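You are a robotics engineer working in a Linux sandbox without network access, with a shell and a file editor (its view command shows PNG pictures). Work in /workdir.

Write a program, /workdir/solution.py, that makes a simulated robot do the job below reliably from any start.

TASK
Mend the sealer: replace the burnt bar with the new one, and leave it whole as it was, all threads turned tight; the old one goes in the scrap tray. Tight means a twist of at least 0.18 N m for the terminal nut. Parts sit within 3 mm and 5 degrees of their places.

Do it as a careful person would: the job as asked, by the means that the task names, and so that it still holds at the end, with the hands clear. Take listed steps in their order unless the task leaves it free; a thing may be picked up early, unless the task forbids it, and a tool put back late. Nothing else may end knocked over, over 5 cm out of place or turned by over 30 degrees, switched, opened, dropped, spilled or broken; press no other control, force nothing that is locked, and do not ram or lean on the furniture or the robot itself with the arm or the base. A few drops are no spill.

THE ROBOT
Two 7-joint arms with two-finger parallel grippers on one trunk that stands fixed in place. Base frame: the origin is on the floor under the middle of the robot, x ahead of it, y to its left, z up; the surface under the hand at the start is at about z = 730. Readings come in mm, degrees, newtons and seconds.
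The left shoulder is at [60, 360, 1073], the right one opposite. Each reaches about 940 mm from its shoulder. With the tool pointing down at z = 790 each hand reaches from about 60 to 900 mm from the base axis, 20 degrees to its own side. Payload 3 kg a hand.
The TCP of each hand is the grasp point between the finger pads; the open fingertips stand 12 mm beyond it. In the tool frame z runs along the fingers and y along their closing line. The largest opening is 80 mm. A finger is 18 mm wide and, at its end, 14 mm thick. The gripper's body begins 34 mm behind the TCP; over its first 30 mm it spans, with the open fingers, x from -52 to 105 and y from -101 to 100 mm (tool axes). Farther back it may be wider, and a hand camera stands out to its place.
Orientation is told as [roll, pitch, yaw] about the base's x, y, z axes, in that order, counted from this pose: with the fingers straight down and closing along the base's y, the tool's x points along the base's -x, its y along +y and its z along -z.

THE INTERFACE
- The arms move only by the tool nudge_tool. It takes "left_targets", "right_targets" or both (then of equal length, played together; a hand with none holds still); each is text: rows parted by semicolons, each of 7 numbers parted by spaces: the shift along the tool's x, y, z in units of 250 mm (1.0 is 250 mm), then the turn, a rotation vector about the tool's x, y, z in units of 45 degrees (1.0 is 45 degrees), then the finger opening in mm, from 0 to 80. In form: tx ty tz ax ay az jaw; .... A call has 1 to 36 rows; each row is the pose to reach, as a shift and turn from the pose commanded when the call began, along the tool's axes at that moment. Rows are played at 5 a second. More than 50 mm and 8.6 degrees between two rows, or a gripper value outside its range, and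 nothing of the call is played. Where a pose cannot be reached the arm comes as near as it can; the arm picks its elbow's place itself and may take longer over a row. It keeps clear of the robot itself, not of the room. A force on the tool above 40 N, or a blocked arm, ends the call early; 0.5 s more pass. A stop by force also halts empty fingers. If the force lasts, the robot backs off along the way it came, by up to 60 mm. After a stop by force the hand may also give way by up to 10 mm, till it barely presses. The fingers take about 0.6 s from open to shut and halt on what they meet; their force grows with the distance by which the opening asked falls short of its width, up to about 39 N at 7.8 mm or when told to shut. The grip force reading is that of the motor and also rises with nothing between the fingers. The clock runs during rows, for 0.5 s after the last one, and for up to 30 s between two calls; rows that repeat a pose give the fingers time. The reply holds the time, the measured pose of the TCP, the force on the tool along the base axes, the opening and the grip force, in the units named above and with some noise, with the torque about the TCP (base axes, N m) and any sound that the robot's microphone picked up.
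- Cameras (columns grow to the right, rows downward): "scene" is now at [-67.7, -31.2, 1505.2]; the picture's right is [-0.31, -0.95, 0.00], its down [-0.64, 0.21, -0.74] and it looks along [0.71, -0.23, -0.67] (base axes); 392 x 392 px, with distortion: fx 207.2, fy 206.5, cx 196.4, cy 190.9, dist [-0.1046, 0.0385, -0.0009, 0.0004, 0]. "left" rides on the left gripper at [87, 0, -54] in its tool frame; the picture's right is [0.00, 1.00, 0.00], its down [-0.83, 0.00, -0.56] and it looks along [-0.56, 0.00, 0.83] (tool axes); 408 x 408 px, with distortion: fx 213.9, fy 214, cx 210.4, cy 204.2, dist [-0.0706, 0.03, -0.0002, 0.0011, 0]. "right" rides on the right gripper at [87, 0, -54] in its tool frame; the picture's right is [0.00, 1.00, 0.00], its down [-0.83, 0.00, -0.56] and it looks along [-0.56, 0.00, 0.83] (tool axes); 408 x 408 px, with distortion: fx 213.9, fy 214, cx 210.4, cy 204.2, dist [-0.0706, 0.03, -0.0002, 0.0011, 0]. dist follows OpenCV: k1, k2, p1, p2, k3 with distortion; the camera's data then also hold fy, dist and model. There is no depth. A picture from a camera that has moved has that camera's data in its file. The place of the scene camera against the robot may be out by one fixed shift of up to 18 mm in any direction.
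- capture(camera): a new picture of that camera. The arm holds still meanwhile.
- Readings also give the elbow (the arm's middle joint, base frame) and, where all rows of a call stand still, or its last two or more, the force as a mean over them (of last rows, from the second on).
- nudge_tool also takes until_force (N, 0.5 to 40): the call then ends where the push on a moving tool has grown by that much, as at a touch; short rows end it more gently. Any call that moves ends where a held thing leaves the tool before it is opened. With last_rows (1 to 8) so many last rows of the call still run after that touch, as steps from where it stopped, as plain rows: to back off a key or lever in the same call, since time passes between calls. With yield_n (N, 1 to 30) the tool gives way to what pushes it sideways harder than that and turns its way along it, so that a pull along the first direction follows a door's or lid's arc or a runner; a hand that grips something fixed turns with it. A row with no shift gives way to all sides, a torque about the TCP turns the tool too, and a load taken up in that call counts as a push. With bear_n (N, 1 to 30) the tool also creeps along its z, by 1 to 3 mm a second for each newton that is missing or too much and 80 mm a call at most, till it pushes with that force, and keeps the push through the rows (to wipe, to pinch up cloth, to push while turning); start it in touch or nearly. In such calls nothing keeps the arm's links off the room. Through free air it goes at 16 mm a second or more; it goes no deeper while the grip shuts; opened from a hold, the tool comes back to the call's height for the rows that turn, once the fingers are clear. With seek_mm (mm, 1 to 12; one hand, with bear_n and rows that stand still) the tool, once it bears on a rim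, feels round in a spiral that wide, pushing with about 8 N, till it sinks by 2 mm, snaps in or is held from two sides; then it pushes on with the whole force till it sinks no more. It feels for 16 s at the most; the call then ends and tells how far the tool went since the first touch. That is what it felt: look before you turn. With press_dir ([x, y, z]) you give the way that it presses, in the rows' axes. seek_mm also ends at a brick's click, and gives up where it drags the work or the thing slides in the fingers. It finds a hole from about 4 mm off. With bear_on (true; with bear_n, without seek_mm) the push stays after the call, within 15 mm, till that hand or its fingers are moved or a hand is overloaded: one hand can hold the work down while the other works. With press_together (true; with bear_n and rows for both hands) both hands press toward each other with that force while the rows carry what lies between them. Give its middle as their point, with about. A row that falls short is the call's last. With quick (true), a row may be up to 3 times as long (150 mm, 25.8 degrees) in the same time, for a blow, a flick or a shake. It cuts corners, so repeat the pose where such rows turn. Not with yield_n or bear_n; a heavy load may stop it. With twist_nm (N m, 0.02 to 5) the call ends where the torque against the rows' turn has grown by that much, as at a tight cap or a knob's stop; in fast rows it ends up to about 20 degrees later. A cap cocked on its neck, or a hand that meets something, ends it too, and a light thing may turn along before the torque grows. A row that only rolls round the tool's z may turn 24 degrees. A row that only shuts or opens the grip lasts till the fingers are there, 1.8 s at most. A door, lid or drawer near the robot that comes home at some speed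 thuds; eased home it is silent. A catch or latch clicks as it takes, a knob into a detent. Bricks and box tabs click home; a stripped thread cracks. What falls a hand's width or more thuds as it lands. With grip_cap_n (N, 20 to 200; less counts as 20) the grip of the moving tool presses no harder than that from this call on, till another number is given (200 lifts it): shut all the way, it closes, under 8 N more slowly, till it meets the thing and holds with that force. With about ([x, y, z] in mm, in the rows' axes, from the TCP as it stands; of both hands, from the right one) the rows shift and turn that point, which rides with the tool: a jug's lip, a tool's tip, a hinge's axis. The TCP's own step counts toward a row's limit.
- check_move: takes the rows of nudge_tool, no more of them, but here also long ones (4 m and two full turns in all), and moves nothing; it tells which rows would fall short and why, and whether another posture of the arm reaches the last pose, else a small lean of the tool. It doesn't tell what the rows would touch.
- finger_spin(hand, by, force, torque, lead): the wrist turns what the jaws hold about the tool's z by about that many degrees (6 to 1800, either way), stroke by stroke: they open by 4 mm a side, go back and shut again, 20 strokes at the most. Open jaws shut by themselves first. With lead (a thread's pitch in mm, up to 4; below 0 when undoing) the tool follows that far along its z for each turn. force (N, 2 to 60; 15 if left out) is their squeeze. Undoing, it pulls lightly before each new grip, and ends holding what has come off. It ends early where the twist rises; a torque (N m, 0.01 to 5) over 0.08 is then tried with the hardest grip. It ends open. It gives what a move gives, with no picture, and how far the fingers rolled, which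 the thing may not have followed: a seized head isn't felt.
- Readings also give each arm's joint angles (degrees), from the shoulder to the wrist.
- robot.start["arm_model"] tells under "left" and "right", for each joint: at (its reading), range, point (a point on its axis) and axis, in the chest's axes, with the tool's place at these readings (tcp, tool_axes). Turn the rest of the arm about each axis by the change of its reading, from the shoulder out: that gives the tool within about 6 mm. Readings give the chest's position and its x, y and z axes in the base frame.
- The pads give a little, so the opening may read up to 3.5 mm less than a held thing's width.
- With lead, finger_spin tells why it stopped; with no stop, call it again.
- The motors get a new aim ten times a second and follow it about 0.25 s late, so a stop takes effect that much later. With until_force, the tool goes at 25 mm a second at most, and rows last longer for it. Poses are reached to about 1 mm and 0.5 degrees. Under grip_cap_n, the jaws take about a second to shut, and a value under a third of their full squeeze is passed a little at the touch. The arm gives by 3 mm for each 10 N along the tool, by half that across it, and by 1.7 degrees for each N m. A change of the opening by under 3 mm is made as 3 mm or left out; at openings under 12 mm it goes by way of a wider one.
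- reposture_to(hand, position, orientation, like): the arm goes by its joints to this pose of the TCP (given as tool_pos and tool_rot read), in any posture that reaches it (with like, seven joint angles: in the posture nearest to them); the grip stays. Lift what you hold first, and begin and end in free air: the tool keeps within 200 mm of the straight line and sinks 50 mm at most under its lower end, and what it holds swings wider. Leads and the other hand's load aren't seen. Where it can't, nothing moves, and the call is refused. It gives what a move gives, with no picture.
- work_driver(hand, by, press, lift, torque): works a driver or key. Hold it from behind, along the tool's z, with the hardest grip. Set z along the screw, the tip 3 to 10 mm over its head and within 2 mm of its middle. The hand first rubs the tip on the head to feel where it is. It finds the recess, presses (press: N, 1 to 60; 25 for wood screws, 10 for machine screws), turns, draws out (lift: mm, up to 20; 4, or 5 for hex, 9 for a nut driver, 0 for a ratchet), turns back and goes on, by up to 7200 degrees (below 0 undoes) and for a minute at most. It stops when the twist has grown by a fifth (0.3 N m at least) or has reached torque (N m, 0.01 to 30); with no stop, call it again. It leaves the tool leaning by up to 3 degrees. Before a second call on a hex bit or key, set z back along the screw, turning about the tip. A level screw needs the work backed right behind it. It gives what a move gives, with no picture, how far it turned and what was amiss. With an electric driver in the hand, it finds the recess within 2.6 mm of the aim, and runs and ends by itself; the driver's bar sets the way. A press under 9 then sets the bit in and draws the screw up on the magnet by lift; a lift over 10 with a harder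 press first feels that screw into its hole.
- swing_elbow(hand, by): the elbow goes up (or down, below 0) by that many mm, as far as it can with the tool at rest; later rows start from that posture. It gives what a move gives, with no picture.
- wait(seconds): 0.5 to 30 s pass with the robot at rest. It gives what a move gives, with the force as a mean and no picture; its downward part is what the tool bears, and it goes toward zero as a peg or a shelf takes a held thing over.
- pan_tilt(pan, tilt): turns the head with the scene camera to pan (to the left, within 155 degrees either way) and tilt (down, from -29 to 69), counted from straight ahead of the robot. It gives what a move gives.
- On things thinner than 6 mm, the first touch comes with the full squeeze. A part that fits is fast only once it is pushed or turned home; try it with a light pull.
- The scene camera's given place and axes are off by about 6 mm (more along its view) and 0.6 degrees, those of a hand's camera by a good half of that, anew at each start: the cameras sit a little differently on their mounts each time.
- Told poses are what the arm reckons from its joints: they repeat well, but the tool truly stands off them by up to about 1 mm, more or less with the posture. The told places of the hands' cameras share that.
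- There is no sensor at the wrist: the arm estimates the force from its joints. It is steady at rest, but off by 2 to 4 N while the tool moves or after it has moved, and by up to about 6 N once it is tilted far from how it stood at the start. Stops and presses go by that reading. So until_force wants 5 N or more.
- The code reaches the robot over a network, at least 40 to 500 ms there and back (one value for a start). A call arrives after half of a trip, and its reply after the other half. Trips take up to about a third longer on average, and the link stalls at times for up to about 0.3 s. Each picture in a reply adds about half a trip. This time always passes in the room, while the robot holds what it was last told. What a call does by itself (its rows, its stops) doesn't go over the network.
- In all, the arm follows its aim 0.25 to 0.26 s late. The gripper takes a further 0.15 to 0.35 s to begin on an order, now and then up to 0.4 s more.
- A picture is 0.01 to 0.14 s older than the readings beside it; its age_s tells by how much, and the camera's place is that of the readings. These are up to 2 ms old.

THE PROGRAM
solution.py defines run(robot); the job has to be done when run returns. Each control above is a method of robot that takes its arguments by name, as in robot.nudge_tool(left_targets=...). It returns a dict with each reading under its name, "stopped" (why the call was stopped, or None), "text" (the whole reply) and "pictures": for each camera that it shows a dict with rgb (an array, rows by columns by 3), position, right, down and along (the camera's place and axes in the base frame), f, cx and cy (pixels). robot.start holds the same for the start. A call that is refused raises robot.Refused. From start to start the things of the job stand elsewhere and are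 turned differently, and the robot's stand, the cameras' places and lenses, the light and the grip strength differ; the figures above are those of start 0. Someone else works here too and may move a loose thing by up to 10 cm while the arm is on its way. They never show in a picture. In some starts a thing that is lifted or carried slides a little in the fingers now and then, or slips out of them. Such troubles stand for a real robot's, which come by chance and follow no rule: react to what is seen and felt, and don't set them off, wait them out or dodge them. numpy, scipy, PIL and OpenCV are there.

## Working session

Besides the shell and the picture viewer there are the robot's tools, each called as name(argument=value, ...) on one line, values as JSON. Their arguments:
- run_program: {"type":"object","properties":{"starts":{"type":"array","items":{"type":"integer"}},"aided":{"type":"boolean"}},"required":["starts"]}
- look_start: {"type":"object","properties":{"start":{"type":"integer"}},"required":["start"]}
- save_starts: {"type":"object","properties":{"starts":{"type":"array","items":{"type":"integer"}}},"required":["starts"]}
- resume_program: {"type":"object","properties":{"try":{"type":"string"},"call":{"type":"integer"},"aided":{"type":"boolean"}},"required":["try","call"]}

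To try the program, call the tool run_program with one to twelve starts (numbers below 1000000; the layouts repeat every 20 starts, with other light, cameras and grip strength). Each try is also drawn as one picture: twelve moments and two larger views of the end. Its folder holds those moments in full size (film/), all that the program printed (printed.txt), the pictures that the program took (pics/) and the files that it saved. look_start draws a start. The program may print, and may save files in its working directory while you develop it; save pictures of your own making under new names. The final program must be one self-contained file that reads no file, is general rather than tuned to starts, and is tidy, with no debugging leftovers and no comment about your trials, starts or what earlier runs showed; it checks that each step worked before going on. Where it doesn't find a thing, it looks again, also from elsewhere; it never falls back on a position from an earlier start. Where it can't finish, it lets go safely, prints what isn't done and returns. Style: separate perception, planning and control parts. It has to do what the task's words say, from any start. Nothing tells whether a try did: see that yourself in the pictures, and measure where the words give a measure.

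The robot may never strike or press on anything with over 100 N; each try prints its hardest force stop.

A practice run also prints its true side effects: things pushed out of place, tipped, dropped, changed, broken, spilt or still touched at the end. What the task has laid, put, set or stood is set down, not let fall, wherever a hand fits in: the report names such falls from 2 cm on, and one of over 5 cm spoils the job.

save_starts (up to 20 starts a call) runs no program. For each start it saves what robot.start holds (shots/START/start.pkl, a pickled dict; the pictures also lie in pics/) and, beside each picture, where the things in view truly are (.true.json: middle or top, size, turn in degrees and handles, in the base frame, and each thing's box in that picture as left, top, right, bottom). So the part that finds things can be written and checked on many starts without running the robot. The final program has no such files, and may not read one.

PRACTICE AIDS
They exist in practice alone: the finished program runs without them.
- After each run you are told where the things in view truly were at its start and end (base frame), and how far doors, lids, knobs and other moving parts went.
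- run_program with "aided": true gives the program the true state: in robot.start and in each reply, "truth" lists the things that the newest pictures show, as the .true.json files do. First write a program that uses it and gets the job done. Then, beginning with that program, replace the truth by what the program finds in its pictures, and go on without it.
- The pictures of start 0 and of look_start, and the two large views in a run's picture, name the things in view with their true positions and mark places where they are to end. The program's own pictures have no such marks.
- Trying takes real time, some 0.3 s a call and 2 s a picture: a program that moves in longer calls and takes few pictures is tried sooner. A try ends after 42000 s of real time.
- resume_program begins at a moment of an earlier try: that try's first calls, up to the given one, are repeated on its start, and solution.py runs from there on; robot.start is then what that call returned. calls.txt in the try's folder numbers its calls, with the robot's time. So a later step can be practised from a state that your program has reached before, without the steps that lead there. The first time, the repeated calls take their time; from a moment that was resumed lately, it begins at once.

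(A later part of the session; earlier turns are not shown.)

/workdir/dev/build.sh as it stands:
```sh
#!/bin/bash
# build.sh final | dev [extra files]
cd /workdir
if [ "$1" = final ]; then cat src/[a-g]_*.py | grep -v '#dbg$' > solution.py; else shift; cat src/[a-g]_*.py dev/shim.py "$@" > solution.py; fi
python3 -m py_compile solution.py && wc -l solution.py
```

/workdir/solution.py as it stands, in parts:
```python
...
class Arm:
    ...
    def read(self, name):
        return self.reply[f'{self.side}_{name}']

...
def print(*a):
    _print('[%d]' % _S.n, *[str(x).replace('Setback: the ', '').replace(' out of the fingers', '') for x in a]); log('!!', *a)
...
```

run_program(starts=[58,61,62,63,64], aided=true)

```text
start 58: the program ran to its end; ended at 909 s after 417 calls; force stops 0; side effects: none; picture: runs/041_start58/film.png
truly, at the start (base frame, mm): new bar middle [549.0, -29.0, 747.0], turned -96.0 degrees; terminal nut middle [688.0, -45.0, 811.0], turned -90.0 degrees; terminal nut middle [688.0, -245.0, 811.0], turned -90.0 degrees; burnt bar middle [688.0, -145.0, 799.0], turned -90.0 degrees; sealer scrap top [523.0, -336.0, 734.0], turned -99.0 degrees; sealer press arm middle [688.0, -348.0, 987.0], turned to 100.0 degrees (shut 0.0, open 100.0); scrap tray middle [523.0, -336.0, 741.0], turned -99.0 degrees; filling funnel middle [708.0, 190.0, 782.0], turned -90.0 degrees; thumb nut middle [568.0, 220.0, 737.0], turned -90.0 degrees; bar rest middle [549.0, -29.0, 736.0], turned -96.0 degrees; funnel rest middle [708.0, 190.0, 745.0], turned -90.0 degrees; ring arm middle [553.0, 348.0, 738.0], turned 0.0 degrees; bag sealer middle [685.0, -181.0, 788.0], turned -90.0 degrees; filling stand base middle [688.0,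 350.0, 819.0], turned -90.0 degrees
truly, at the end (base frame, mm): new bar middle [687.0, -145.0, 799.0], turned -90.0 degrees; terminal nut middle [478.0, -5.0, 737.0], turned 26.0 degrees; terminal nut middle [438.0, -245.0, 737.0], turned 83.0 degrees; burnt bar middle [523.0, -334.0, 739.0], turned -99.0 degrees; sealer scrap top [523.0, -336.0, 734.0], turned -99.0 degrees; bag sealer middle [684.0, -181.0, 788.0], turned -90.0 degrees; sealer leaflet middle [886.0, -158.0, 863.0], turned -95.0 degrees; sealer press arm middle [688.0, -348.0, 987.0], turned to 100.0 degrees (shut 0.0, open 100.0); bar rest middle [549.0, -29.0, 736.0], turned -96.0 degrees; scrap tray middle [523.0, -336.0, 741.0], turned -99.0 degrees; ring arm middle [553.0, 348.0, 738.0], turned 0.0 degrees; filling funnel middle [708.0, 190.0, 782.0], turned -90.0 degrees; spacer sleeve middle [633.0, 475.0, 797.0], turned -90.0 degrees; funnel rest middle [708.0, 190.0, 745.0], turned -90.0 degrees; thumb nut middle [568.0, 220.0, 737.0], turned -90.0 degrees; bag spout middle [578.0, 545.0, 763.0], turned -90.0 degrees
truly, parts that move: sealer press arm turns from 0 (shut) to 100 (open) degrees: 100 at the start, 100 to 100 on the way, 100 at the end
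[107] burnt bar slipped.
[164] burnt bar slipped.
[222] new bar slipped.
[258] new bar slipped.
[289] hand touched something where it expected room.
[312] new bar slipped.
[365] done []

start 61: the program ran to its end; ended at 1230 s after 588 calls; force stops 0; side effects: none; picture: runs/041_start61/film.png
truly, at the start (base frame, mm): new bar middle [595.0, -58.0, 747.0], turned -92.0 degrees; terminal nut middle [688.0, -45.0, 811.0], turned -90.0 degrees; terminal nut middle [688.0, -245.0, 811.0], turned -90.0 degrees; burnt bar middle [688.0, -145.0, 799.0], turned -90.0 degrees; sealer scrap top [497.0, -307.0, 734.0], turned -95.0 degrees; filling funnel middle [708.0, 190.0, 782.0], turned -90.0 degrees; sealer press arm middle [688.0, -348.0, 987.0], turned to 100.0 degrees (shut 0.0, open 100.0); funnel rest middle [708.0, 190.0, 745.0], turned -90.0 degrees; scrap tray middle [497.0, -307.0, 741.0], turned -95.0 degrees; thumb nut middle [568.0, 220.0, 737.0], turned -90.0 degrees; bar rest middle [595.0, -58.0, 736.0], turned -92.0 degrees; filling stand base middle [688.0, 350.0, 819.0], turned -90.0 degrees; ring arm middle [553.0, 348.0, 738.0], turned 0.0 degrees; sealer leaflet middle [895.0, -120.0, 863.0], turned -97.0 degrees; filling stand leaflet middle [927.0, 350.0, 863.0], turned -90.0 degrees; bag sealer middle [685.0, -181.0, 788.0], turned -90.0 degrees
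truly, at the end (base frame, mm): new bar middle [688.0, -144.0, 799.0], turned -90.0 degrees; terminal nut middle [498.0, -5.0, 737.0], turned 29.0 degrees; terminal nut middle [454.0, -48.0, 737.0], turned 62.0 degrees; burnt bar middle [498.0, -305.0, 739.0], turned -94.0 degrees; sealer scrap top [497.0, -307.0, 734.0], turned -95.0 degrees; bag sealer middle [685.0, -181.0, 788.0], turned -90.0 degrees; sealer leaflet middle [895.0, -120.0, 863.0], turned -97.0 degrees; sealer press arm middle [688.0, -348.0, 987.0], turned to 100.0 degrees (shut 0.0, open 100.0); bar rest middle [550.0, -41.0, 736.0], turned -114.0 degrees; scrap tray middle [497.0, -307.0, 741.0], turned -95.0 degrees; ring arm middle [553.0, 348.0, 738.0], turned 0.0 degrees; filling funnel middle [708.0, 190.0, 782.0], turned -90.0 degrees; funnel rest middle [708.0, 190.0, 745.0], turned -90.0 degrees; spacer sleeve middle [633.0, 475.0, 797.0], turned -90.0 degrees; thumb nut middle [568.0, 220.0, 737.0], turned -90.0 degrees; bag spout middle [578.0, 545.0, 763.0], turned -90.0 degrees
truly, parts that move: sealer press arm turns from 0 (shut) to 100 (open) degrees: 100 at the start, 100 to 100 on the way, 100 at the end
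[104] burnt bar slipped.
[140] burnt bar slipped.
[186] new bar slipped.
[279] new bar slipped.
[318] new bar slipped.
[394] Setback: there is no free place for the new bar.
[446] done []

start 62: the program ran to its end; ended at 1034 s after 421 calls; force stops 0; side effects: none; picture: runs/041_start62/film.png
truly, at the start (base frame, mm): new bar middle [568.0, -56.0, 747.0], turned -109.0 degrees; terminal nut middle [688.0, -45.0, 811.0], turned -90.0 degrees; terminal nut middle [688.0, -245.0, 811.0], turned -90.0 degrees; burnt bar middle [688.0, -145.0, 799.0], turned -90.0 degrees; sealer scrap top [530.0, -330.0, 734.0], turned -89.0 degrees; sealer press arm middle [688.0, -348.0, 987.0], turned to 100.0 degrees (shut 0.0, open 100.0); filling funnel middle [708.0, 190.0, 782.0], turned -90.0 degrees; funnel rest middle [708.0, 190.0, 745.0], turned -90.0 degrees; bar rest middle [568.0, -56.0, 736.0], turned -109.0 degrees; scrap tray middle [530.0, -330.0, 741.0], turned -89.0 degrees; bag sealer middle [685.0, -181.0, 788.0], turned -90.0 degrees; sealer leaflet middle [866.0, -189.0, 863.0], turned -83.0 degrees; thumb nut middle [568.0, 220.0, 737.0], turned -90.0 degrees; filling stand base middle [688.0, 350.0, 819.0], turned -90.0 degrees; filling stand leaflet middle [927.0, 350.0, 863.0], turned -90.0 degrees
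truly, at the end (base frame, mm): new bar middle [688.0, -145.0, 799.0], turned -90.0 degrees; terminal nut middle [499.0, -45.0, 737.0], turned 24.0 degrees; terminal nut middle [458.0, -146.0, 737.0], turned 80.0 degrees; burnt bar middle [531.0, -326.0, 739.0], turned -89.0 degrees; sealer scrap top [530.0, -330.0, 734.0], turned -89.0 degrees; bag sealer middle [685.0, -181.0, 788.0], turned -90.0 degrees; sealer leaflet middle [866.0, -189.0, 863.0], turned -83.0 degrees; sealer press arm middle [688.0, -348.0, 987.0], turned to 100.0 degrees (shut 0.0, open 100.0); bar rest middle [568.0, -56.0, 736.0], turned -109.0 degrees; scrap tray middle [530.0, -330.0, 741.0], turned -89.0 degrees; ring arm middle [553.0, 348.0, 738.0], turned 0.0 degrees; filling funnel middle [708.0, 190.0, 782.0], turned -90.0 degrees; funnel rest middle [708.0, 190.0, 745.0], turned -90.0 degrees; spacer sleeve middle [633.0, 475.0, 797.0], turned -90.0 degrees; thumb nut middle [568.0, 220.0, 737.0], turned -90.0 degrees; bag spout middle [578.0, 545.0, 763.0], turned -90.0 degrees
truly, parts that move: sealer press arm turns from 0 (shut) to 100 (open) degrees: 100 at the start, 100 to 100 on the way, 100 at the end
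[109] burnt bar slipped.
[153] burnt bar slipped.
[214] new bar slipped.
[248] new bar slipped.
[286] new bar slipped.
[367] done []

start 63: the program ran to its end; ended at 1776 s after 671 calls; force stops 0; side effects: none; picture: runs/041_start63/film.png
truly, at the start (base frame, mm): new bar middle [507.0, -140.0, 747.0], turned -94.0 degrees; terminal nut middle [638.0, -145.0, 811.0], turned -90.0 degrees; terminal nut middle [638.0, -345.0, 811.0], turned -90.0 degrees; burnt bar middle [638.0, -245.0, 799.0], turned -90.0 degrees; sealer scrap top [492.0, -412.0, 734.0], turned -73.0 degrees; sealer press arm middle [638.0, -448.0, 987.0], turned to 100.0 degrees (shut 0.0, open 100.0); scrap tray middle [492.0, -412.0, 741.0], turned -73.0 degrees; filling funnel middle [658.0, 90.0, 782.0], turned -90.0 degrees; funnel rest middle [658.0, 90.0, 745.0], turned -90.0 degrees; bag sealer middle [635.0, -281.0, 788.0], turned -90.0 degrees; thumb nut middle [518.0, 120.0, 737.0], turned -90.0 degrees; filling stand base middle [638.0, 250.0, 819.0], turned -90.0 degrees; bar rest middle [507.0, -140.0, 736.0], turned -94.0 degrees; filling stand leaflet middle [877.0, 250.0, 863.0], turned -90.0 degrees; sealer leaflet middle [859.0, -239.0, 863.0], turned -84.0 degrees; ring arm middle [503.0, 248.0, 738.0], turned 0.0 degrees
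truly, at the end (base frame, mm): new bar middle [638.0, -245.0, 799.0], turned -90.0 degrees; terminal nut middle [427.0, -145.0, 737.0], turned 14.0 degrees; terminal nut middle [409.0, -225.0, 737.0], turned 132.0 degrees; burnt bar middle [491.0, -410.0, 739.0], turned -73.0 degrees; sealer scrap top [490.0, -412.0, 734.0], turned -73.0 degrees; bag sealer middle [635.0, -281.0, 788.0], turned -90.0 degrees; sealer leaflet middle [859.0, -239.0, 863.0], turned -84.0 degrees; bar rest middle [507.0, -140.0, 736.0], turned -94.0 degrees; scrap tray middle [490.0, -412.0, 741.0], turned -73.0 degrees; spacer sleeve middle [583.0, 375.0, 797.0], turned -90.0 degrees; bag spout middle [528.0, 445.0, 763.0], turned -90.0 degrees; ring arm middle [503.0, 248.0, 738.0], turned 0.0 degrees; filling funnel middle [658.0, 90.0, 782.0], turned -90.0 degrees; funnel rest middle [658.0, 90.0, 745.0], turned -90.0 degrees; filling stand base middle [638.0, 250.0, 819.0], turned -90.0 degrees; thumb nut middle [518.0, 120.0, 737.0], turned -90.0 degrees
truly, parts that move: sealer press arm turns from 0 (shut) to 100 (open) degrees: 100 at the start, 100 to 100 on the way, 100 at the end
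[102] burnt bar slipped.
[155] burnt bar was not found.
[237] Setback: there is no free way for the hand.
[276] new bar slipped.
[365] new bar slipped.
[416] Setback: there is no free place for the new bar.
[425] arm fell short of a pose.
[456] new bar slipped.
[564] done []

start 64: the program ran to its end; ended at 1000 s after 434 calls; force stops 0; side effects: none; picture: runs/041_start64/film.png
truly, at the start (base frame, mm): new bar middle [528.0, -97.0, 747.0], turned -89.0 degrees; terminal nut middle [688.0, -95.0, 811.0], turned -90.0 degrees; terminal nut middle [688.0, -295.0, 811.0], turned -90.0 degrees; burnt bar middle [688.0, -195.0, 799.0], turned -90.0 degrees; sealer scrap top [531.0, -404.0, 734.0], turned -73.0 degrees; sealer press arm middle [688.0, -398.0, 987.0], turned to 100.0 degrees (shut 0.0, open 100.0); filling funnel middle [708.0, 140.0, 782.0], turned -90.0 degrees; scrap tray middle [531.0, -404.0, 741.0], turned -73.0 degrees; funnel rest middle [708.0, 140.0, 745.0], turned -90.0 degrees; thumb nut middle [568.0, 170.0, 737.0], turned -90.0 degrees; bar rest middle [528.0, -97.0, 736.0], turned -89.0 degrees; bag sealer middle [685.0, -231.0, 788.0], turned -90.0 degrees; filling stand base middle [688.0, 300.0, 819.0], turned -90.0 degrees; sealer leaflet middle [902.0, -194.0, 863.0], turned -93.0 degrees; ring arm middle [553.0, 298.0, 738.0], turned 0.0 degrees; filling stand leaflet middle [927.0, 300.0, 863.0], turned -90.0 degrees
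truly, at the end (base frame, mm): 
truly, parts that move: sealer press arm turns from 0 (shut) to 100 (open) degrees: 100 at the start, 100 to 100 on the way, 100 at the end
[99] burnt bar slipped.
[134] burnt bar slipped.
[204] new bar slipped.
[287] new bar slipped.
[325] new bar slipped.
[377] done []
```

View /workdir/runs/041_start64/film.png

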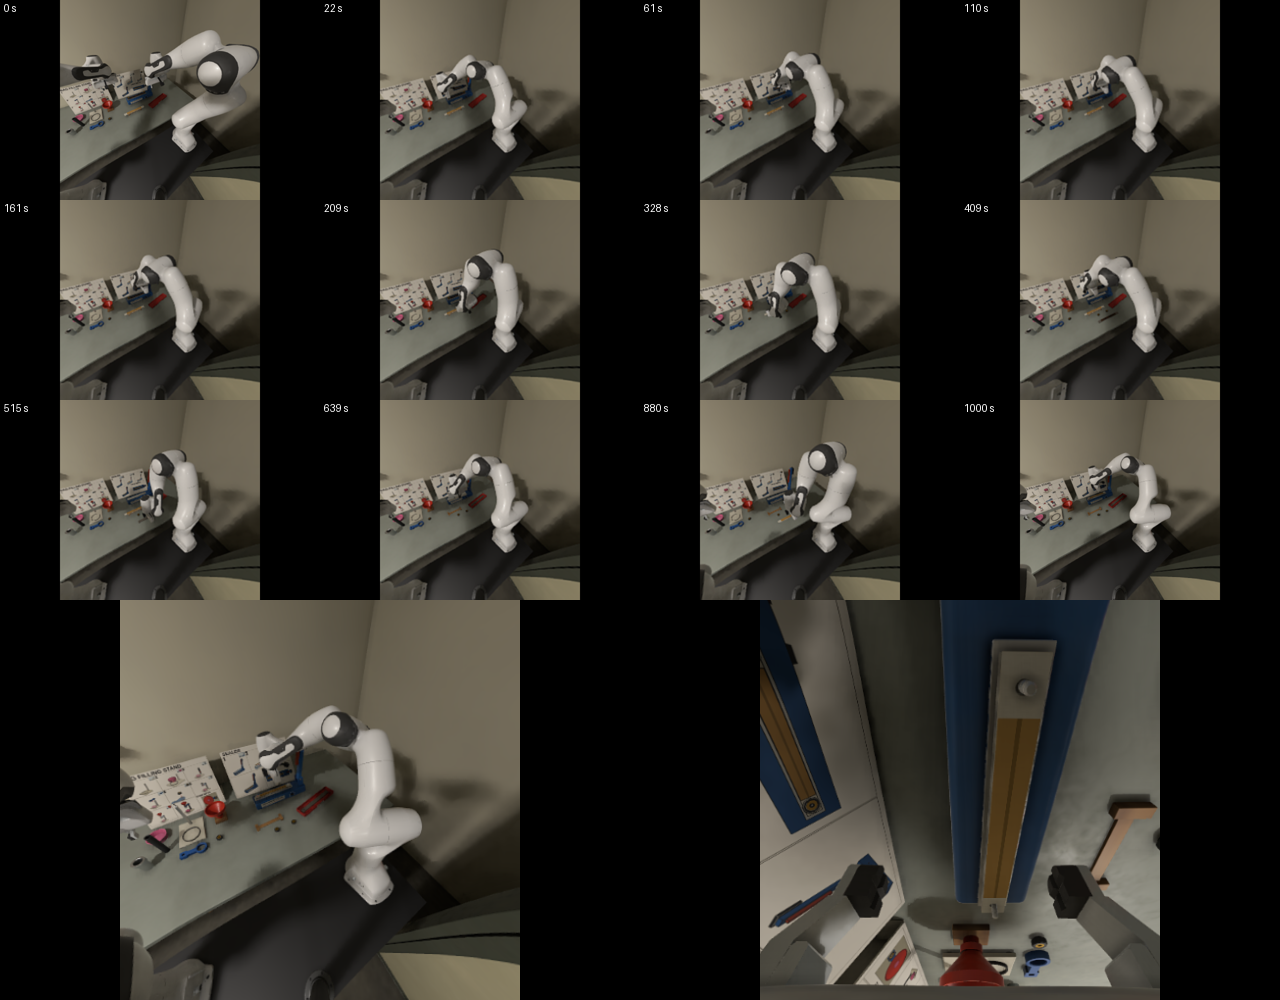

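```bash
cd /workdir && cat src/a_head.py src/f_job.py
```

```text
"""Mend the bag sealer: take off both terminal nuts, lay the burnt bar in the scrap tray,
set the new bar on the studs and screw the nuts tight again.

Lengths are in mm, angles in degrees, forces in N. The right arm works, the left one stands aside.
The file has four parts: perception, planning, control, and the job itself.
"""
import collections
import contextlib
import functools
import heapq
import itertools

import cv2
import numpy as np
from scipy import ndimage, optimize
from scipy.spatial.transform import Rotation

# Sizes of the parts. Heights on the sealer count from the table.
STUD_SPACING = 200.0
BODY_TOP, BED_TOP, STUD_TOP = 60.0, 64.0, 86.0
BED_LENGTH, BED_WIDTH = 240.0, 32.0
BAR_LENGTH, BAR_WIDTH, BAR_HEIGHT = 230.0, 24.0, 10.0
TAPE_LENGTH, TAPE_WIDTH = 170.0, 23.4
NUT_HEIGHT, NUT_WIDTH, RING_RADIUS = 15.0, 27.0, 8.85
RIM_HEIGHT, BOSS_WIDTH = 10.0, 19.0
NUT_TOP = BED_TOP + BAR_HEIGHT + NUT_HEIGHT
TRAY_LENGTH, TRAY_WIDTH, TRAY_RIM, TRAY_FLOOR, TRAY_WALL = 270.0, 75.0, 22.0, 4.0, 3.0
REST_LENGTH, REST_WIDTH, REST_HEIGHT = 156.0, 16.0, 12.0
PITCH, THREAD_LENGTH = 1.0, 5.6
TABLE_ROUGHLY, FARTHEST_SHIFT = 730.0, 125.0

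# The hand.
FINGERTIP = 12.0
NUT_OPENING, BAR_OPENING = 44.0, 40.0
SHOULDER, LEAST_REACH = np.array([60.0, -360.0]), 310.0

UP = np.array([0.0, 0.0, 1.0])
FINGERS_DOWN = np.diag([-1.0, 1.0, -1.0])
OLD_BAR, NEW_BAR, TRAY, NUTS = 'burnt bar', 'new bar', 'scrap tray', ('inner nut', 'outer nut')


class Setback(Exception):
    """A step went wrong in a way that a fresh look and another try may mend."""


class Slip(Setback):
    """A part has left the fingers, at about this frame."""

    def __init__(self, name, frame):
        super().__init__(f'the {name} slipped out of the fingers')
        self.name, self.frame = name, frame


def turn(vector):
    """Rotation matrix of a rotation vector in degrees."""
    return Rotation.from_rotvec(np.radians(vector)).as_matrix()


def turn_vector(matrix):
    return np.degrees(Rotation.from_matrix(matrix).as_rotvec())


def spin(yaw):
    return turn([0.0, 0.0, yaw])


def hand_axes(yaw, roll=0.0, pitch=0.0):
    """Tool axes with the fingers down, leant by roll and pitch and then turned by yaw."""
    return Rotation.from_euler('xyz', [roll, pitch, yaw], degrees=True).as_matrix() @ FINGERS_DOWN


def heading(vector):
    return float(np.degrees(np.arctan2(vector[1], vector[0])))


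def wrap(angle, period=360.0, about=0.0):
    """The equal angle that lies nearest to `about`."""
    return (angle - about + period / 2) % period - period / 2 + about


def unit(vector):
    return vector / np.linalg.norm(vector, axis=-1, keepdims=True)


def at_height(point, z):
    return np.array([point[0], point[1], z], float)


def apart(a, b):
    """Level distance of two points."""
    return float(np.hypot(a[0] - b[0], a[1] - b[1]))


class Pose:
    """A place and a set of axes (the columns of `axes`)."""

    def __init__(self, place, axes):
        self.place, self.axes = np.array(place, float), np.array(axes, float)

    def __matmul__(self, other):
        return Pose(self.to_outer(other.place), self.axes @ other.axes)

    def inverse(self):
        return Pose(-self.place @ self.axes, self.axes.T)

    def to_outer(self, points):
        return np.asarray(points, float) @ self.axes.T + self.place

    def to_inner(self, points):
        return (np.asarray(points, float) - self.place) @ self.axes

    def varied(self, change):
        """Shifted along and turned about its own axes by the six numbers of `change`."""
        return self @ Pose(change[:3], turn(change[3:6]))

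    def shifted(self, shift):
        return Pose(self.place + shift, self.axes)

    def raised(self, rise):
        return self.shifted(rise * UP)

    def backed(self, distance):
        return self.shifted(-distance * self.axes[:, 2])

    def turned(self, vector, about=(0.0, 0.0, 0.0)):
        """Turned about its own axes round one of its points."""
        return self @ Pose(about - turn(vector) @ about, turn(vector))

    @property
    def yaw(self):
        return heading(self.axes[:, 0])

    @property
    def tilt(self):
        return float(np.degrees(np.arccos(np.clip(self.axes[2, 2], -1, 1))))


def upright(place, yaw=0.0):
    return Pose(place, spin(yaw))


NO_CHANGE = upright(np.zeros(3))


def circle(width, z=0.0, count=12):
    return np.array([spin(angle) @ (width / 2, 0, z) for angle in np.arange(count) * 360 / count])


NUT_RIM = np.vstack([circle(NUT_WIDTH + 0.6, z) for z in (0, -RIM_HEIGHT)])
NUT_BOSS = np.vstack([circle(BOSS_WIDTH, z) for z in (-RIM_HEIGHT, -NUT_HEIGHT)])
NUT_SHAPE = np.vstack([NUT_RIM, NUT_BOSS])


def top_face(bar):
    """The frame on whichever long face of a bar is up, and the width of that face."""
    turns = [bar.turned([angle, 0, 0], (0, 0, -BAR_HEIGHT / 2)) for angle in (0, 90, 180, 270)]
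    k = int(np.argmax([frame.axes[2, 2] for frame in turns]))
    return (turns[k].backed((BAR_HEIGHT - BAR_WIDTH) / 2), BAR_HEIGHT) if k % 2 else (turns[k], BAR_WIDTH)


def mean_pose(poses):
    return Pose(np.mean([pose.place for pose in poses], 0),
                Rotation.from_matrix([pose.axes for pose in poses]).mean().as_matrix())


# ============================================================================ the job

# Stands for looking over the bench, round by round: along the sealer, in front of it, yaw, pitch.
SURVEY_ROUNDS = (((-130, 170, 0, 10), (110, 170, 0, 10), (0, 70, 0, 25)),
                 ((-260, 210, 15, 10), (-40, 280, 0, 15), (200, 200, -10, 10)),
                 ((-60, 130, 40, 20), (60, 130, -40, 20), (30, 20, 90, 0)))
# Where a hole is tried on its stud, one place after the other: along the camera's view, and across it.
TRIAL_OFFSETS = [upright([*offset, 0]) for offset in
                 ((0, 0), (0, 0), (1, 0), (-1, 0), (0, 1), (0, -1), (2, 0), (-2, 0))]
TRIES = 8


class Surveyor:
    """Moves the camera to find things, and notes them on the bench."""

    def __init__(self, hand):
        self.hand, self.arm, self.bench = hand, hand.arm, hand.bench

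    def over_sealer(self, along, height, yaw, out=0.0, pitch=0.0):
        """A hand pose over the sealer's middle line, or so far out in front. Yaw 0 faces the sealer."""
        bench = self.bench
        place = bench.sealer.to_outer([along, 0, height - BED_TOP]) + out * bench.front
        return hand_at(place, bench.facing + yaw, 0, pitch)

    def find_sealer(self):
        bench = self.bench
        scene = View(self.hand.robot.capture(camera='scene')['pictures']['scene'])
        blue = find_blue(scene, bench.table, (620, -100), 450)
        stands = [(x, y) for x in (450, 380) for y in (-180, -330, -30)]
        if blue is not None:
            stands = [(blue[0] - back, blue[1] + aside) for back, aside in ((175, 10), (175, 60), (220, -30))] + stands
        for x, y in stands:
            view = self.hand.look(hand_at((x, y, bench.table + 300), 0), 80.0)
            sealer = find_sealer_by_nuts(view, bench.table, (x + 150, y))
            if sealer:
                bench.sealer = sealer
                return
        raise Setback('the sealer with its two nuts was not found')

    def calibrate(self):
        """Look at the nuts from several sides and touch one: gives the camera's mount and the sealer's frame."""
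        hand, arm, bench, sightings = self.hand, self.arm, self.bench, []

        def sight(along, rise, yaw, *nuts):
            view = hand.look(self.over_sealer(along, NUT_TOP + rise, yaw), 60.0)
            sightings.extend((k, edges) for k in nuts for edges in [sight_ring(view, bench.stud(k))] if edges)

        def adjust(least):
            if len(sightings) < least:
                raise Setback('the nuts were not seen well enough')
            correction, centres, share = calibrate(sightings, [bench.stud(0), bench.stud(1)])
            log('calibrated', len(sightings), share, apart(*centres), correction.place, sealer_between(*centres).place, sealer_between(*centres).yaw)  #dbg
            if share < 0.7:
                raise Setback('the views of the nuts do not agree')
            hand.correction, bench.sealer = correction, sealer_between(*centres)

        sight(0, 80, 0, 0, 1)
        adjust(2)
        sight(100, 35, 0, 1)
        sight(-13, 45, 90, 0)
        sight(100, 35, 90, 1)
        adjust(4)
        arm.set_opening(0.0)
        on_nut = self.over_sealer(100, NUT_TOP + FINGERTIP, 90)
        if arm.feel(on_nut.raised(10)) or not arm.feel(on_nut.raised(-10), step=1.0, force=6.0):
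            raise Setback('the nut was not felt where it was seen')
        rise = arm.pose.place[2] - on_nut.place[2]
        bench.table, bench.sealer = bench.table + rise, bench.sealer.raised(rise)
        arm.move(arm.aim.raised(10))
        arm.set_opening(60.0)
        sight(100, 5, 90, 1)
        sight(100, 5, -30, 1)
        sight(13, 45, -80, 1)
        sight(-100, 5, -75, 0)
        adjust(6)

    def measure_sealer(self):
        """Measure the sealer's frame afresh, from close above both ends of its bed."""
        bench = self.bench
        self.hand.unwind()
        views = [self.hand.look(self.over_sealer(along, BED_TOP + 62, yaw), 60.0)
                 for along, yaw in ((25, -85), (-25, 90))]
        frame = fit_bed(views, bench.sealer) or fit_bed(views, find_sealer_by_bed(views, bench.sealer))
        if frame is None:
            raise Setback('the bed of the sealer was not seen')
        bench.sealer = frame

    def sight_nut(self, k):
        """The centre of the ring of the nut on a stud, from both ends of the hand's swing there."""
        hand, arm, bench = self.hand, self.arm, self.bench
        place = bench.stud(k, NUT_TOP + THREAD_LENGTH + 4)
        yaws = sorted(bench.stroke_range(k), key=lambda yaw: abs(yaw - hand_angles(arm.aim)[0]))
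        if apart(arm.aim.place, place) > 5:
            hand.travel(hand_at(place + 18 * UP, yaws[0]), NUT_OPENING)
        views = []
        for yaw in yaws:
            arm.opening = NUT_OPENING
            if arm.feel(hand_at(place, yaw)):
                raise Setback('the hand touched something over the stud')
            views.append(hand.look())
        centre = locate_ring(views, bench.stud(k, NUT_TOP + THREAD_LENGTH / 2))
        log('nut on stud', k, centre is not None and centre - bench.stud(k))  #dbg
        if centre is None or apart(centre, place) > 7:
            bench.mounted.remove(NUTS[k])
            bench.loose[NUTS[k]] = upright(bench.stud(k))
            raise Setback(f'the {NUTS[k]} was not seen on its stud')
        return centre

    def inspect(self, name, guess):
        """Look closely at where a part is thought to lie, and note it. Tells whether it was seen."""
        look = self._look_at_nut if name in NUTS else self._look_at_bar
        frame = look(name, guess)
        if frame and apart(middle_of(name, frame), middle_of(name, guess)) > 18:
            frame = look(name, frame)
        if frame:
            self.bench.note(name, frame)
        return frame is not None

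    def _looks(self, stands, count):
        """Views from the first so many stands that can be reached, the first of them taken last."""
        stands = list(itertools.islice(filter(self.arm.reaches, filter(None, stands)), count))
        return [self.hand.look(stand, 80.0) for stand in stands[::-1]]

    def _look_at_nut(self, name, guess):
        bench = self.bench
        floor = bench.floor(middle_of(name, guess), name)
        stands = [bench.stand(floor + 45 * UP, bench.facing + yaw) for yaw in (0, 60, -60, -90, 90, -30, 30)]
        views = self._looks(stands, 3)
        frame = see_nut(views, floor) if views else None
        log('nut', name, floor, frame and (frame.place, frame.axes[:, 2]))  #dbg
        return frame

    def _look_at_bar(self, name, guess):
        bench = self.bench
        face = bench.aligned(top_face(guess)[0])
        places = [face.to_outer([along, side, 0]) + 65 * UP for along in (-25, 40) for side in (-28, 28)]
        stands = [bench.stand(place, face.yaw) for place in places]
        views = self._looks(stands, 2)
        frames = see_bars(views, name, face, bench.table) if views else []
        return next((frame for frame in frames if bench.could_be(name, frame)), None)

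    def survey(self, wanted):
        """Look over the bench, from more and more sides, till the tray and the wanted part are found."""
        bench, views, tried = self.bench, [], []
        for stands in SURVEY_ROUNDS:
            views += [self.hand.look_past_load(self.over_sealer(along, 170 if self.arm.load else 290, yaw, out, pitch))
                      for along, out, yaw, pitch in stands]
            seen = self._note_things(views) | bench.mounted | {self.arm.load}
            if TRAY in seen and (wanted in seen or self._hunt(wanted, views, tried)):
                return
        raise Setback(f'the {wanted if TRAY in seen else TRAY} was not found')

    def _note_things(self, views):
        """Note where the views show the sealer, the tray and the bars' tapes. Gives the names of what they show."""
        bench, seen = self.bench, set()
        sealer = find_sealer_by_bed(views, bench.sealer)
        log('sealer by bed', sealer.place - bench.sealer.place, sealer.yaw, blue_share(views, sealer), blue_share(views, bench.sealer))  #dbg
        if apart(sealer.place, bench.sealer.place) > 20 and blue_share(views, sealer) > blue_share(views, bench.sealer):
            bench.sealer = sealer
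        tray = find_tray(views, bench.table, bench.middle, 450)
        if tray:
            bench.tray = bench.aligned(tray)
            seen.add(TRAY)
        for name in {OLD_BAR, NEW_BAR} - bench.mounted - {self.arm.load}:
            frame = find_taped_bar(views, name, bench.table, bench.middle, 400)
            if frame and bench.could_be(name, frame):
                bench.loose[name] = bench.aligned(frame)
                seen.add(name)
        if bench.rest:
            bench.rest = find_rest(views, bench.rest) or bench.rest
            log('rest', bench.rest.place, bench.rest.yaw)  #dbg
        elif NEW_BAR in seen:
            bar = bench.loose[NEW_BAR]
            bench.rest = upright(at_height(bar.place, bench.table + REST_HEIGHT), bar.yaw)
        return seen

    def _hunt(self, name, views, tried):
        """Look closely at the likeliest untried places for a part that is hard to see. Tells whether it is found."""
        bench = self.bench
        near = bench.loose[name].place if name in bench.loose else bench.middle
        if name in NUTS:
            guesses = guess_nuts(views, bench.table, near, 300)
        else:
            on_bed = (0.3, bench.sealer.raised(BAR_WIDTH - 4))
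            guesses = guess_bare_bars(views, name, bench.table, near, 300) + [on_bed]
        guesses.sort(key=lambda guess: apart(guess[1].place, near) / 600 - guess[0])
        log('guesses', [(score, frame.place, frame.yaw) for score, frame in guesses if bench.could_lie(name, frame)][:4])  #dbg
        fresh = (frame for _, frame in guesses
                 if all(apart(frame.place, place) > 20 for place in tried) and bench.could_lie(name, frame))
        for frame in itertools.islice(fresh, len(views) // 3):
            if self.inspect(name, frame):
                return True
            tried.append(frame.place)
        return False


class Job:
    """The steps of the repair. Each can be begun again from whatever state a setback has left."""

    def __init__(self, robot):
        self.robot, self.bench = robot, Bench()
        self.hand, self.helper = Hand(robot, self.bench, 'right'), Hand(robot, self.bench, 'left')
        self.arm, self.surveyor = self.hand.arm, Surveyor(self.hand)
        self.seats, self.tight, self.missed = {}, set(), []

    # ---- loose parts

    def withdraw_helper(self):
        if self.helper.arm.load:
            self.helper.park()
        self.helper.travel(REST_POSES['left'])

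    def turn_over(self):
        """Pass the held bar to the left hand, which takes it from the other side and so lays it down turned over."""
        right, left, bench = self.arm, self.helper.arm, self.bench
        middle = bench.sealer.to_outer([110, 0, 150]) + 220 * bench.front
        self.hand.travel(hand_at(middle, 0))
        try:
            right.move(hand_at(middle, 0, 90))
            bar = right.pose @ right.in_hand
            bar = bar if bar.axes[0, 0] > 0 else bar.turned([0, 0, 180])
            held_at = bar.to_inner(right.pose.place)[0]
            tool = bar @ hand_at([0 if abs(held_at) > 30 else held_at - np.copysign(30, held_at), 0, 1], 0)
            left.move(tool.backed(150), tool.backed(35), opening=BAR_OPENING, step=25.0)
            left.approach(tool, 0.6)
            left.grip(right.load, bar, BAR_WIDTH)
        finally:
            if left.load or not right.load:
                right.set_opening(60.0)
            right.move(right.aim.backed(80), hand_at(middle + [0, -200, 60], 0))
            left.move(hand_at(middle + [0, 100, 0], 0))
        self.withdraw_helper()

    def pick_up(self, name):
        """Take a loose part from where it is seen to lie, or first make room for the fingers."""
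        bench, hand = self.bench, self.hand
        if not self.surveyor.inspect(name, bench.loose[name]):
            raise Setback(f'the {name} is not where it was')
        if name in bench.mounted:
            return
        low = bench.lies_low(name)
        untried = (grip for grip in bench.grips(name) if not any(alike(grip.tool, tool) for tool in self.missed))
        grip = next((grip for grip in itertools.islice(untried, 60) if self.arm.reaches(grip.tool)), None)
        log('grip', grip and (grip.tool.place, hand_angles(grip.tool), grip.width, grip.opening), low)  #dbg
        if grip is None:
            self.missed.clear()
            hand.drag(name)
            self.surveyor.survey(name)
        else:
            self.missed.append(grip.tool)
            hand.take(name, grip)
            self.missed.clear()
            if not low:
                hand.park()

    def fetch(self, name):
        """Get a part squarely into the hand, unless it is on its studs. One that lies badly is first relaid."""
        arm, bench = self.arm, self.bench
        for _ in range(16):
            if name in bench.mounted or arm.load and held_squarely(name, arm.in_hand):
                return
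            if not arm.load:
                if bench.lies_low(name):
                    self.surveyor.measure_sealer()
                self.pick_up(name)
            elif name not in NUTS and arm.in_hand.axes[2, 2] > 0.97 and abs(arm.in_hand.place[0]) < 35:
                self.turn_over()
            else:
                self.hand.park()
        raise Setback(f'the {name} could not be taken squarely')

    # ---- taking apart

    def unscrew(self, k):
        """Turn a nut off its stud and lift it."""
        arm, bench = self.arm, self.bench
        yaws = bench.stroke_range(k)
        feed = PITCH * (yaws[1] - yaws[0]) / 360
        top = self.surveyor.sight_nut(k)
        free = self.seats.setdefault(k, top[2]) + THREAD_LENGTH
        arm.approach(hand_at(top - 0.5 * UP, hand_angles(arm.aim)[0]))
        arm.strokes(top - 0.5 * UP, yaws, int(np.ceil((max(free - top[2], 0) + 0.7) / feed)), feed)
        arm.set_opening(NUT_OPENING)
        top = self.surveyor.sight_nut(k)
        yaw = bench.nut_yaw(k)
        arm.approach(hand_at(top - UP, yaw))
        arm.grip(NUTS[k], upright(top, yaw), NUT_WIDTH)
        bench.mounted.remove(NUTS[k])
        if arm.feel(arm.aim.raised(14), step=2.0, force=6.0):
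            arm.set_opening(NUT_OPENING)
            bench.mounted.add(NUTS[k])
            raise Setback(f'the {NUTS[k]} is not off its thread')

    def take_off_nut(self, k):
        self.fetch(NUTS[k])
        if not self.arm.load:
            self.unscrew(k)
        self.hand.park()

    def lift_old_bar(self):
        arm, bench = self.arm, self.bench
        self.surveyor.measure_sealer()
        bar = bench.sealer.raised(BAR_HEIGHT)
        tool = bar @ hand_at(3.8 * UP, 0)
        self.hand.travel(tool.raised(25), BAR_OPENING)
        arm.approach(tool)
        arm.grip(OLD_BAR, bar, BAR_WIDTH)
        bench.mounted.remove(OLD_BAR)
        if arm.feel(tool.raised(31), step=3.0, force=10.0):
            arm.feel(tool, step=2.0)
            arm.set_opening(BAR_OPENING)
            bench.mounted.add(OLD_BAR)
            raise Setback('the burnt bar is stuck on the studs')

    def lay_in_tray(self):
        arm, bench = self.arm, self.bench
        toward_robot = np.sign(bench.tray.axes[:, 1] @ bench.front)
        view = self.hand.look_past_load(bench.tray @ hand_at([-60, 85 * toward_robot, 70], 0))
        tray = fit_tray([view], bench.tray)
        if tray is None:
            raise Setback('the scrap tray is not where it was')
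        bench.tray = tray
        tool = bench.tray_release(arm.in_hand)
        if tool is None:
            self.hand.park()
            raise Setback('the hand has no room over the scrap tray')
        self.hand.set_down(tool, arm.width + 8, 24)

    def scrap_old_bar(self):
        if not self.bench.in_tray(OLD_BAR):
            self.fetch(OLD_BAR)
            if not self.arm.load:
                self.lift_old_bar()
            self.lay_in_tray()
            self.surveyor.survey(OLD_BAR)
            if not self.bench.in_tray(OLD_BAR):
                raise Setback('the burnt bar does not lie in the scrap tray')

    # ---- putting together

    def see_bar_in_hand(self):
        """Measure how the new bar sits between the fingers. Gives the angle by which it has tipped."""
        view, before = self.hand.look(), self.arm.in_hand
        frame, shares = fit_face([view], TAPED[NEW_BAR], view.tool @ before, [4, 1, 3, 3, 4, 1], (24, 10, 4, 3))
        log('bar in hand', view.tool.to_inner(frame.place), turn_vector(FINGERS_DOWN @ view.tool.axes.T @ frame.axes), shares)  #dbg
        if shares[1] < 0.7 or shares[0] < 0.3:
            self.arm.move(self.arm.aim.raised(15))
            self.hand.park()
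            raise Setback('the new bar was not seen well between the fingers')
        self.arm.in_hand = view.tool.inverse() @ frame
        return (before.inverse() @ self.arm.in_hand).tilt

    def thread_bar_on_studs(self):
        """Bring both holes of the held bar over the studs. Gives the hand's pose that would seat it."""
        arm, seat, depth = self.arm, self.bench.sealer.raised(BAR_HEIGHT), STUD_TOP - BED_TOP
        self.see_bar_in_hand()
        self.hand.travel(seat.raised(depth + 10) @ arm.in_hand.inverse())
        for offset in TRIAL_OFFSETS:
            self.see_bar_in_hand()
            tool = seat @ offset @ arm.in_hand.inverse()
            arm.move(tool.raised(depth + 5))
            arm.approach(tool.raised(depth + 2))
            touched = arm.feel(tool.raised(depth - 5), step=1.0, force=6.0)
            log('bar try', offset.place, touched, seat.to_inner((arm.pose @ arm.in_hand).place))  #dbg
            if not touched and self.see_bar_in_hand() < 1.0:
                return tool
            arm.move(tool.raised(depth + 8))
        self.hand.park()
        raise Setback('the new bar did not go on the studs')

    def fit_new_bar(self):
        arm, bench = self.arm, self.bench
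        self.fetch(NEW_BAR)
        if arm.load:
            tool = self.thread_bar_on_studs()
            arm.feel(tool.raised(-2), step=1.5, force=9.0)
            log('seated', arm.pose.place - tool.place)  #dbg
            bench.loose[NEW_BAR] = arm.pose @ arm.in_hand
            arm.set_opening(BAR_OPENING)
            arm.move(tool.raised(35))
            self.surveyor.inspect(NEW_BAR, bench.loose[NEW_BAR])
        if NEW_BAR not in bench.mounted:
            raise Setback('the new bar does not lie flat on the bed')

    def set_nut_on_stud(self, k):
        arm, bench = self.arm, self.bench
        on_tip = upright(bench.stud(k, STUD_TOP + NUT_HEIGHT), bench.nut_yaw(k))
        arm.in_hand = Pose(arm.in_hand.place, FINGERS_DOWN)
        view = self.hand.look(on_tip.raised(10) @ arm.in_hand.inverse())
        expected = (view.tool @ arm.in_hand).place
        centre = next((fit_ring(view, ring, 3) for ring in find_rings(view, expected[2], expected, 15)), None)
        log('nut in hand', arm.in_hand.place, centre is not None and view.tool.to_inner(centre))  #dbg
        if centre is not None:
            arm.in_hand = Pose(view.tool.to_inner(centre), arm.in_hand.axes)
            for offset in TRIAL_OFFSETS:
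                tool = on_tip @ offset @ arm.in_hand.inverse()
                arm.approach(tool.raised(2.5))
                arm.feel(tool.raised(-10), step=1.0, force=6.0)
                log('peck', offset.place, arm.pose.place - tool.place)  #dbg
                if arm.pose.place[2] < tool.place[2] - 4:
                    arm.set_opening(NUT_OPENING)
                    bench.mounted.add(NUTS[k])
                    return
                arm.move(tool.raised(5))
            arm.move(tool.raised(12))
        self.hand.park()
        raise Setback(f'the {NUTS[k]} did not go on its stud')

    def run_down(self, k):
        """Turn a nut down to just short of its seat. Gives the top of it, or None if it does not follow its thread."""
        arm, yaws = self.arm, self.bench.stroke_range(k)[::-1]
        feed, top = PITCH * (yaws[0] - yaws[1]) / 360, self.surveyor.sight_nut(k)
        for _ in range(8):
            count = int(min(top[2] - self.seats[k] - 0.8, 3.0) / feed)
            arm.approach(hand_at(top - 0.5 * UP, hand_angles(arm.aim)[0]))
            if count < 1:
                return top
            arm.strokes(top - 0.5 * UP, yaws, count, -feed)
            arm.set_opening(NUT_OPENING)
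            expected, top = top[2] - count * feed, self.surveyor.sight_nut(k)
            if top[2] > expected + 1.5:
                break
        return None

    def fit_nut(self, k):
        arm, name = self.arm, NUTS[k]
        self.fetch(name)
        if arm.load:
            self.set_nut_on_stud(k)
        top = self.run_down(k)
        if top is None:
            self.unscrew(k)
            self.hand.park()
            raise Setback(f'the {name} did not go down its thread')
        firm = arm.tighten(top - UP, self.bench.stroke_range(k)[::-1], 2.2 * 360)
        if not firm or abs(self.surveyor.sight_nut(k)[2] - self.seats[k]) > 1.2:
            raise Setback(f'the {name} is not tight')
        self.tight.add(name)
        arm.move(arm.aim.raised(18))

    # ---- the whole

    def get_ready(self):
        self.helper.arm.move(REST_POSES['left'], step=30.0)
        self.surveyor.find_sealer()
        self.surveyor.calibrate()
        self.surveyor.survey(NEW_BAR)

    def check_tray(self):
        self.surveyor.survey(OLD_BAR)
        self.scrap_old_bar()

    def clear_hands(self):
        self.hand.draw_back()
        if apart(self.helper.arm.pose.place, REST_POSES['left'].place) > 20:
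            self.helper.draw_back()
            self.withdraw_helper()

    def let_go(self):
        """Set down whatever is held and take both hands clear."""
        for _ in range(3):
            with contextlib.suppress(Setback, self.robot.Refused):
                self.clear_hands()
                if self.arm.load:
                    self.hand.park()
                return self.hand.travel(REST_POSES['right'])

    def attempt(self, part, step, *arguments):
        """Do a step with a part and tell whether it worked. After a setback, look for the part again and go on."""
        for number in range(TRIES):
            try:
                if number:
                    self.clear_hands()
                    if self.bench.tray:
                        self.surveyor.survey(part)
                step(*arguments)
                return True
            except (Setback, self.robot.Refused) as setback:
                print(f'Setback: {setback}.')
                if isinstance(setback, Slip):
                    self.bench.note_fall(setback.name, setback.frame)
        self.let_go()
        return False

    def mend(self):
        mounted = self.bench.mounted
        if not self.attempt(NEW_BAR, self.get_ready):
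            return
        for k in (0, 1):
            self.attempt(NUTS[k], self.take_off_nut, k)
        if mounted.isdisjoint(NUTS):
            self.attempt(OLD_BAR, self.scrap_old_bar)
        if OLD_BAR not in mounted:
            if self.attempt(NEW_BAR, self.fit_new_bar):
                for k in (1, 0):
                    self.attempt(NUTS[k], self.fit_nut, k)
            self.attempt(OLD_BAR, self.check_tray)

    def undone(self):
        done = {'the burnt bar is not in the scrap tray': self.bench.in_tray(OLD_BAR),
                'the new bar is not on the sealer': NEW_BAR in self.bench.mounted,
                **{f'the {nut} has not been tightened': nut in self.tight for nut in NUTS}}
        return [lack for lack, is_done in done.items() if not is_done]


def run(robot):
    job = Job(robot)
    job.mend()
    print(f'Not done: {"; ".join(job.undone())}.' if job.undone() else 'The sealer is mended.')
```

```bash
cd /workdir && dev/build.sh final && grep -n "log(\|#dbg\|truth\|open(\|\.save\|imwrite" solution.py; python3 -m pyflakes solution.py 2>&1 | head; awk 'length>120' solution.py | wc -l; python3 - <<'E'
import ast,re,collections
src=open('/workdir/solution.py').read()
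t=ast.parse(src)
names=set()
for n in ast.walk(t):
    if isinstance(n,(ast.FunctionDef,ast.ClassDef)): names.add(n.name)
for n in t.body:
    if isinstance(n,ast.Assign):
        for tg in n.targets:
            for x in ast.walk(tg):
                if isinstance(x,ast.Name): names.add(x.id)
    if isinstance(n,(ast.Import,ast.ImportFrom)):
        for a in n.names: names.add((a.asname or a.name).split('.')[0])
for nm in sorted(names):
    if len(re.findall(r'\b'+re.escape(nm)+r'\b',src))<2 and not nm.startswith('__'): print('unused',nm)
# unused locals / args
for f in ast.walk(t):
    if isinstance(f,ast.FunctionDef):
        st=collections.Counter(); ld=collections.Counter()
        for x in ast.walk(f):
            if isinstance(x,ast.Name): (st if isinstance(x.ctx,ast.Store) else ld)[x.id]+=1
        for a in f.args.args:
            if a.arg!='self': st[a.arg]+=1
        for k in st:
            if not ld[k] and k!='_': print('unused local',f.name,k)
E
```

```text
1844 solution.py
177:    tints, grey = np.log(pixels / pixels[:, 1:2]), np.zeros(3)
198:    logs = np.log(cv2.GaussianBlur(colour, (0, 0), 0.8) + 4)
1003:        def steps_to_open(there):
1023:                    to_come = 0 if name in NUTS else 2.5 * steps_to_open(there)
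python3.13: No module named pyflakes
0
unused optimize
unused local ring_outline eye
```

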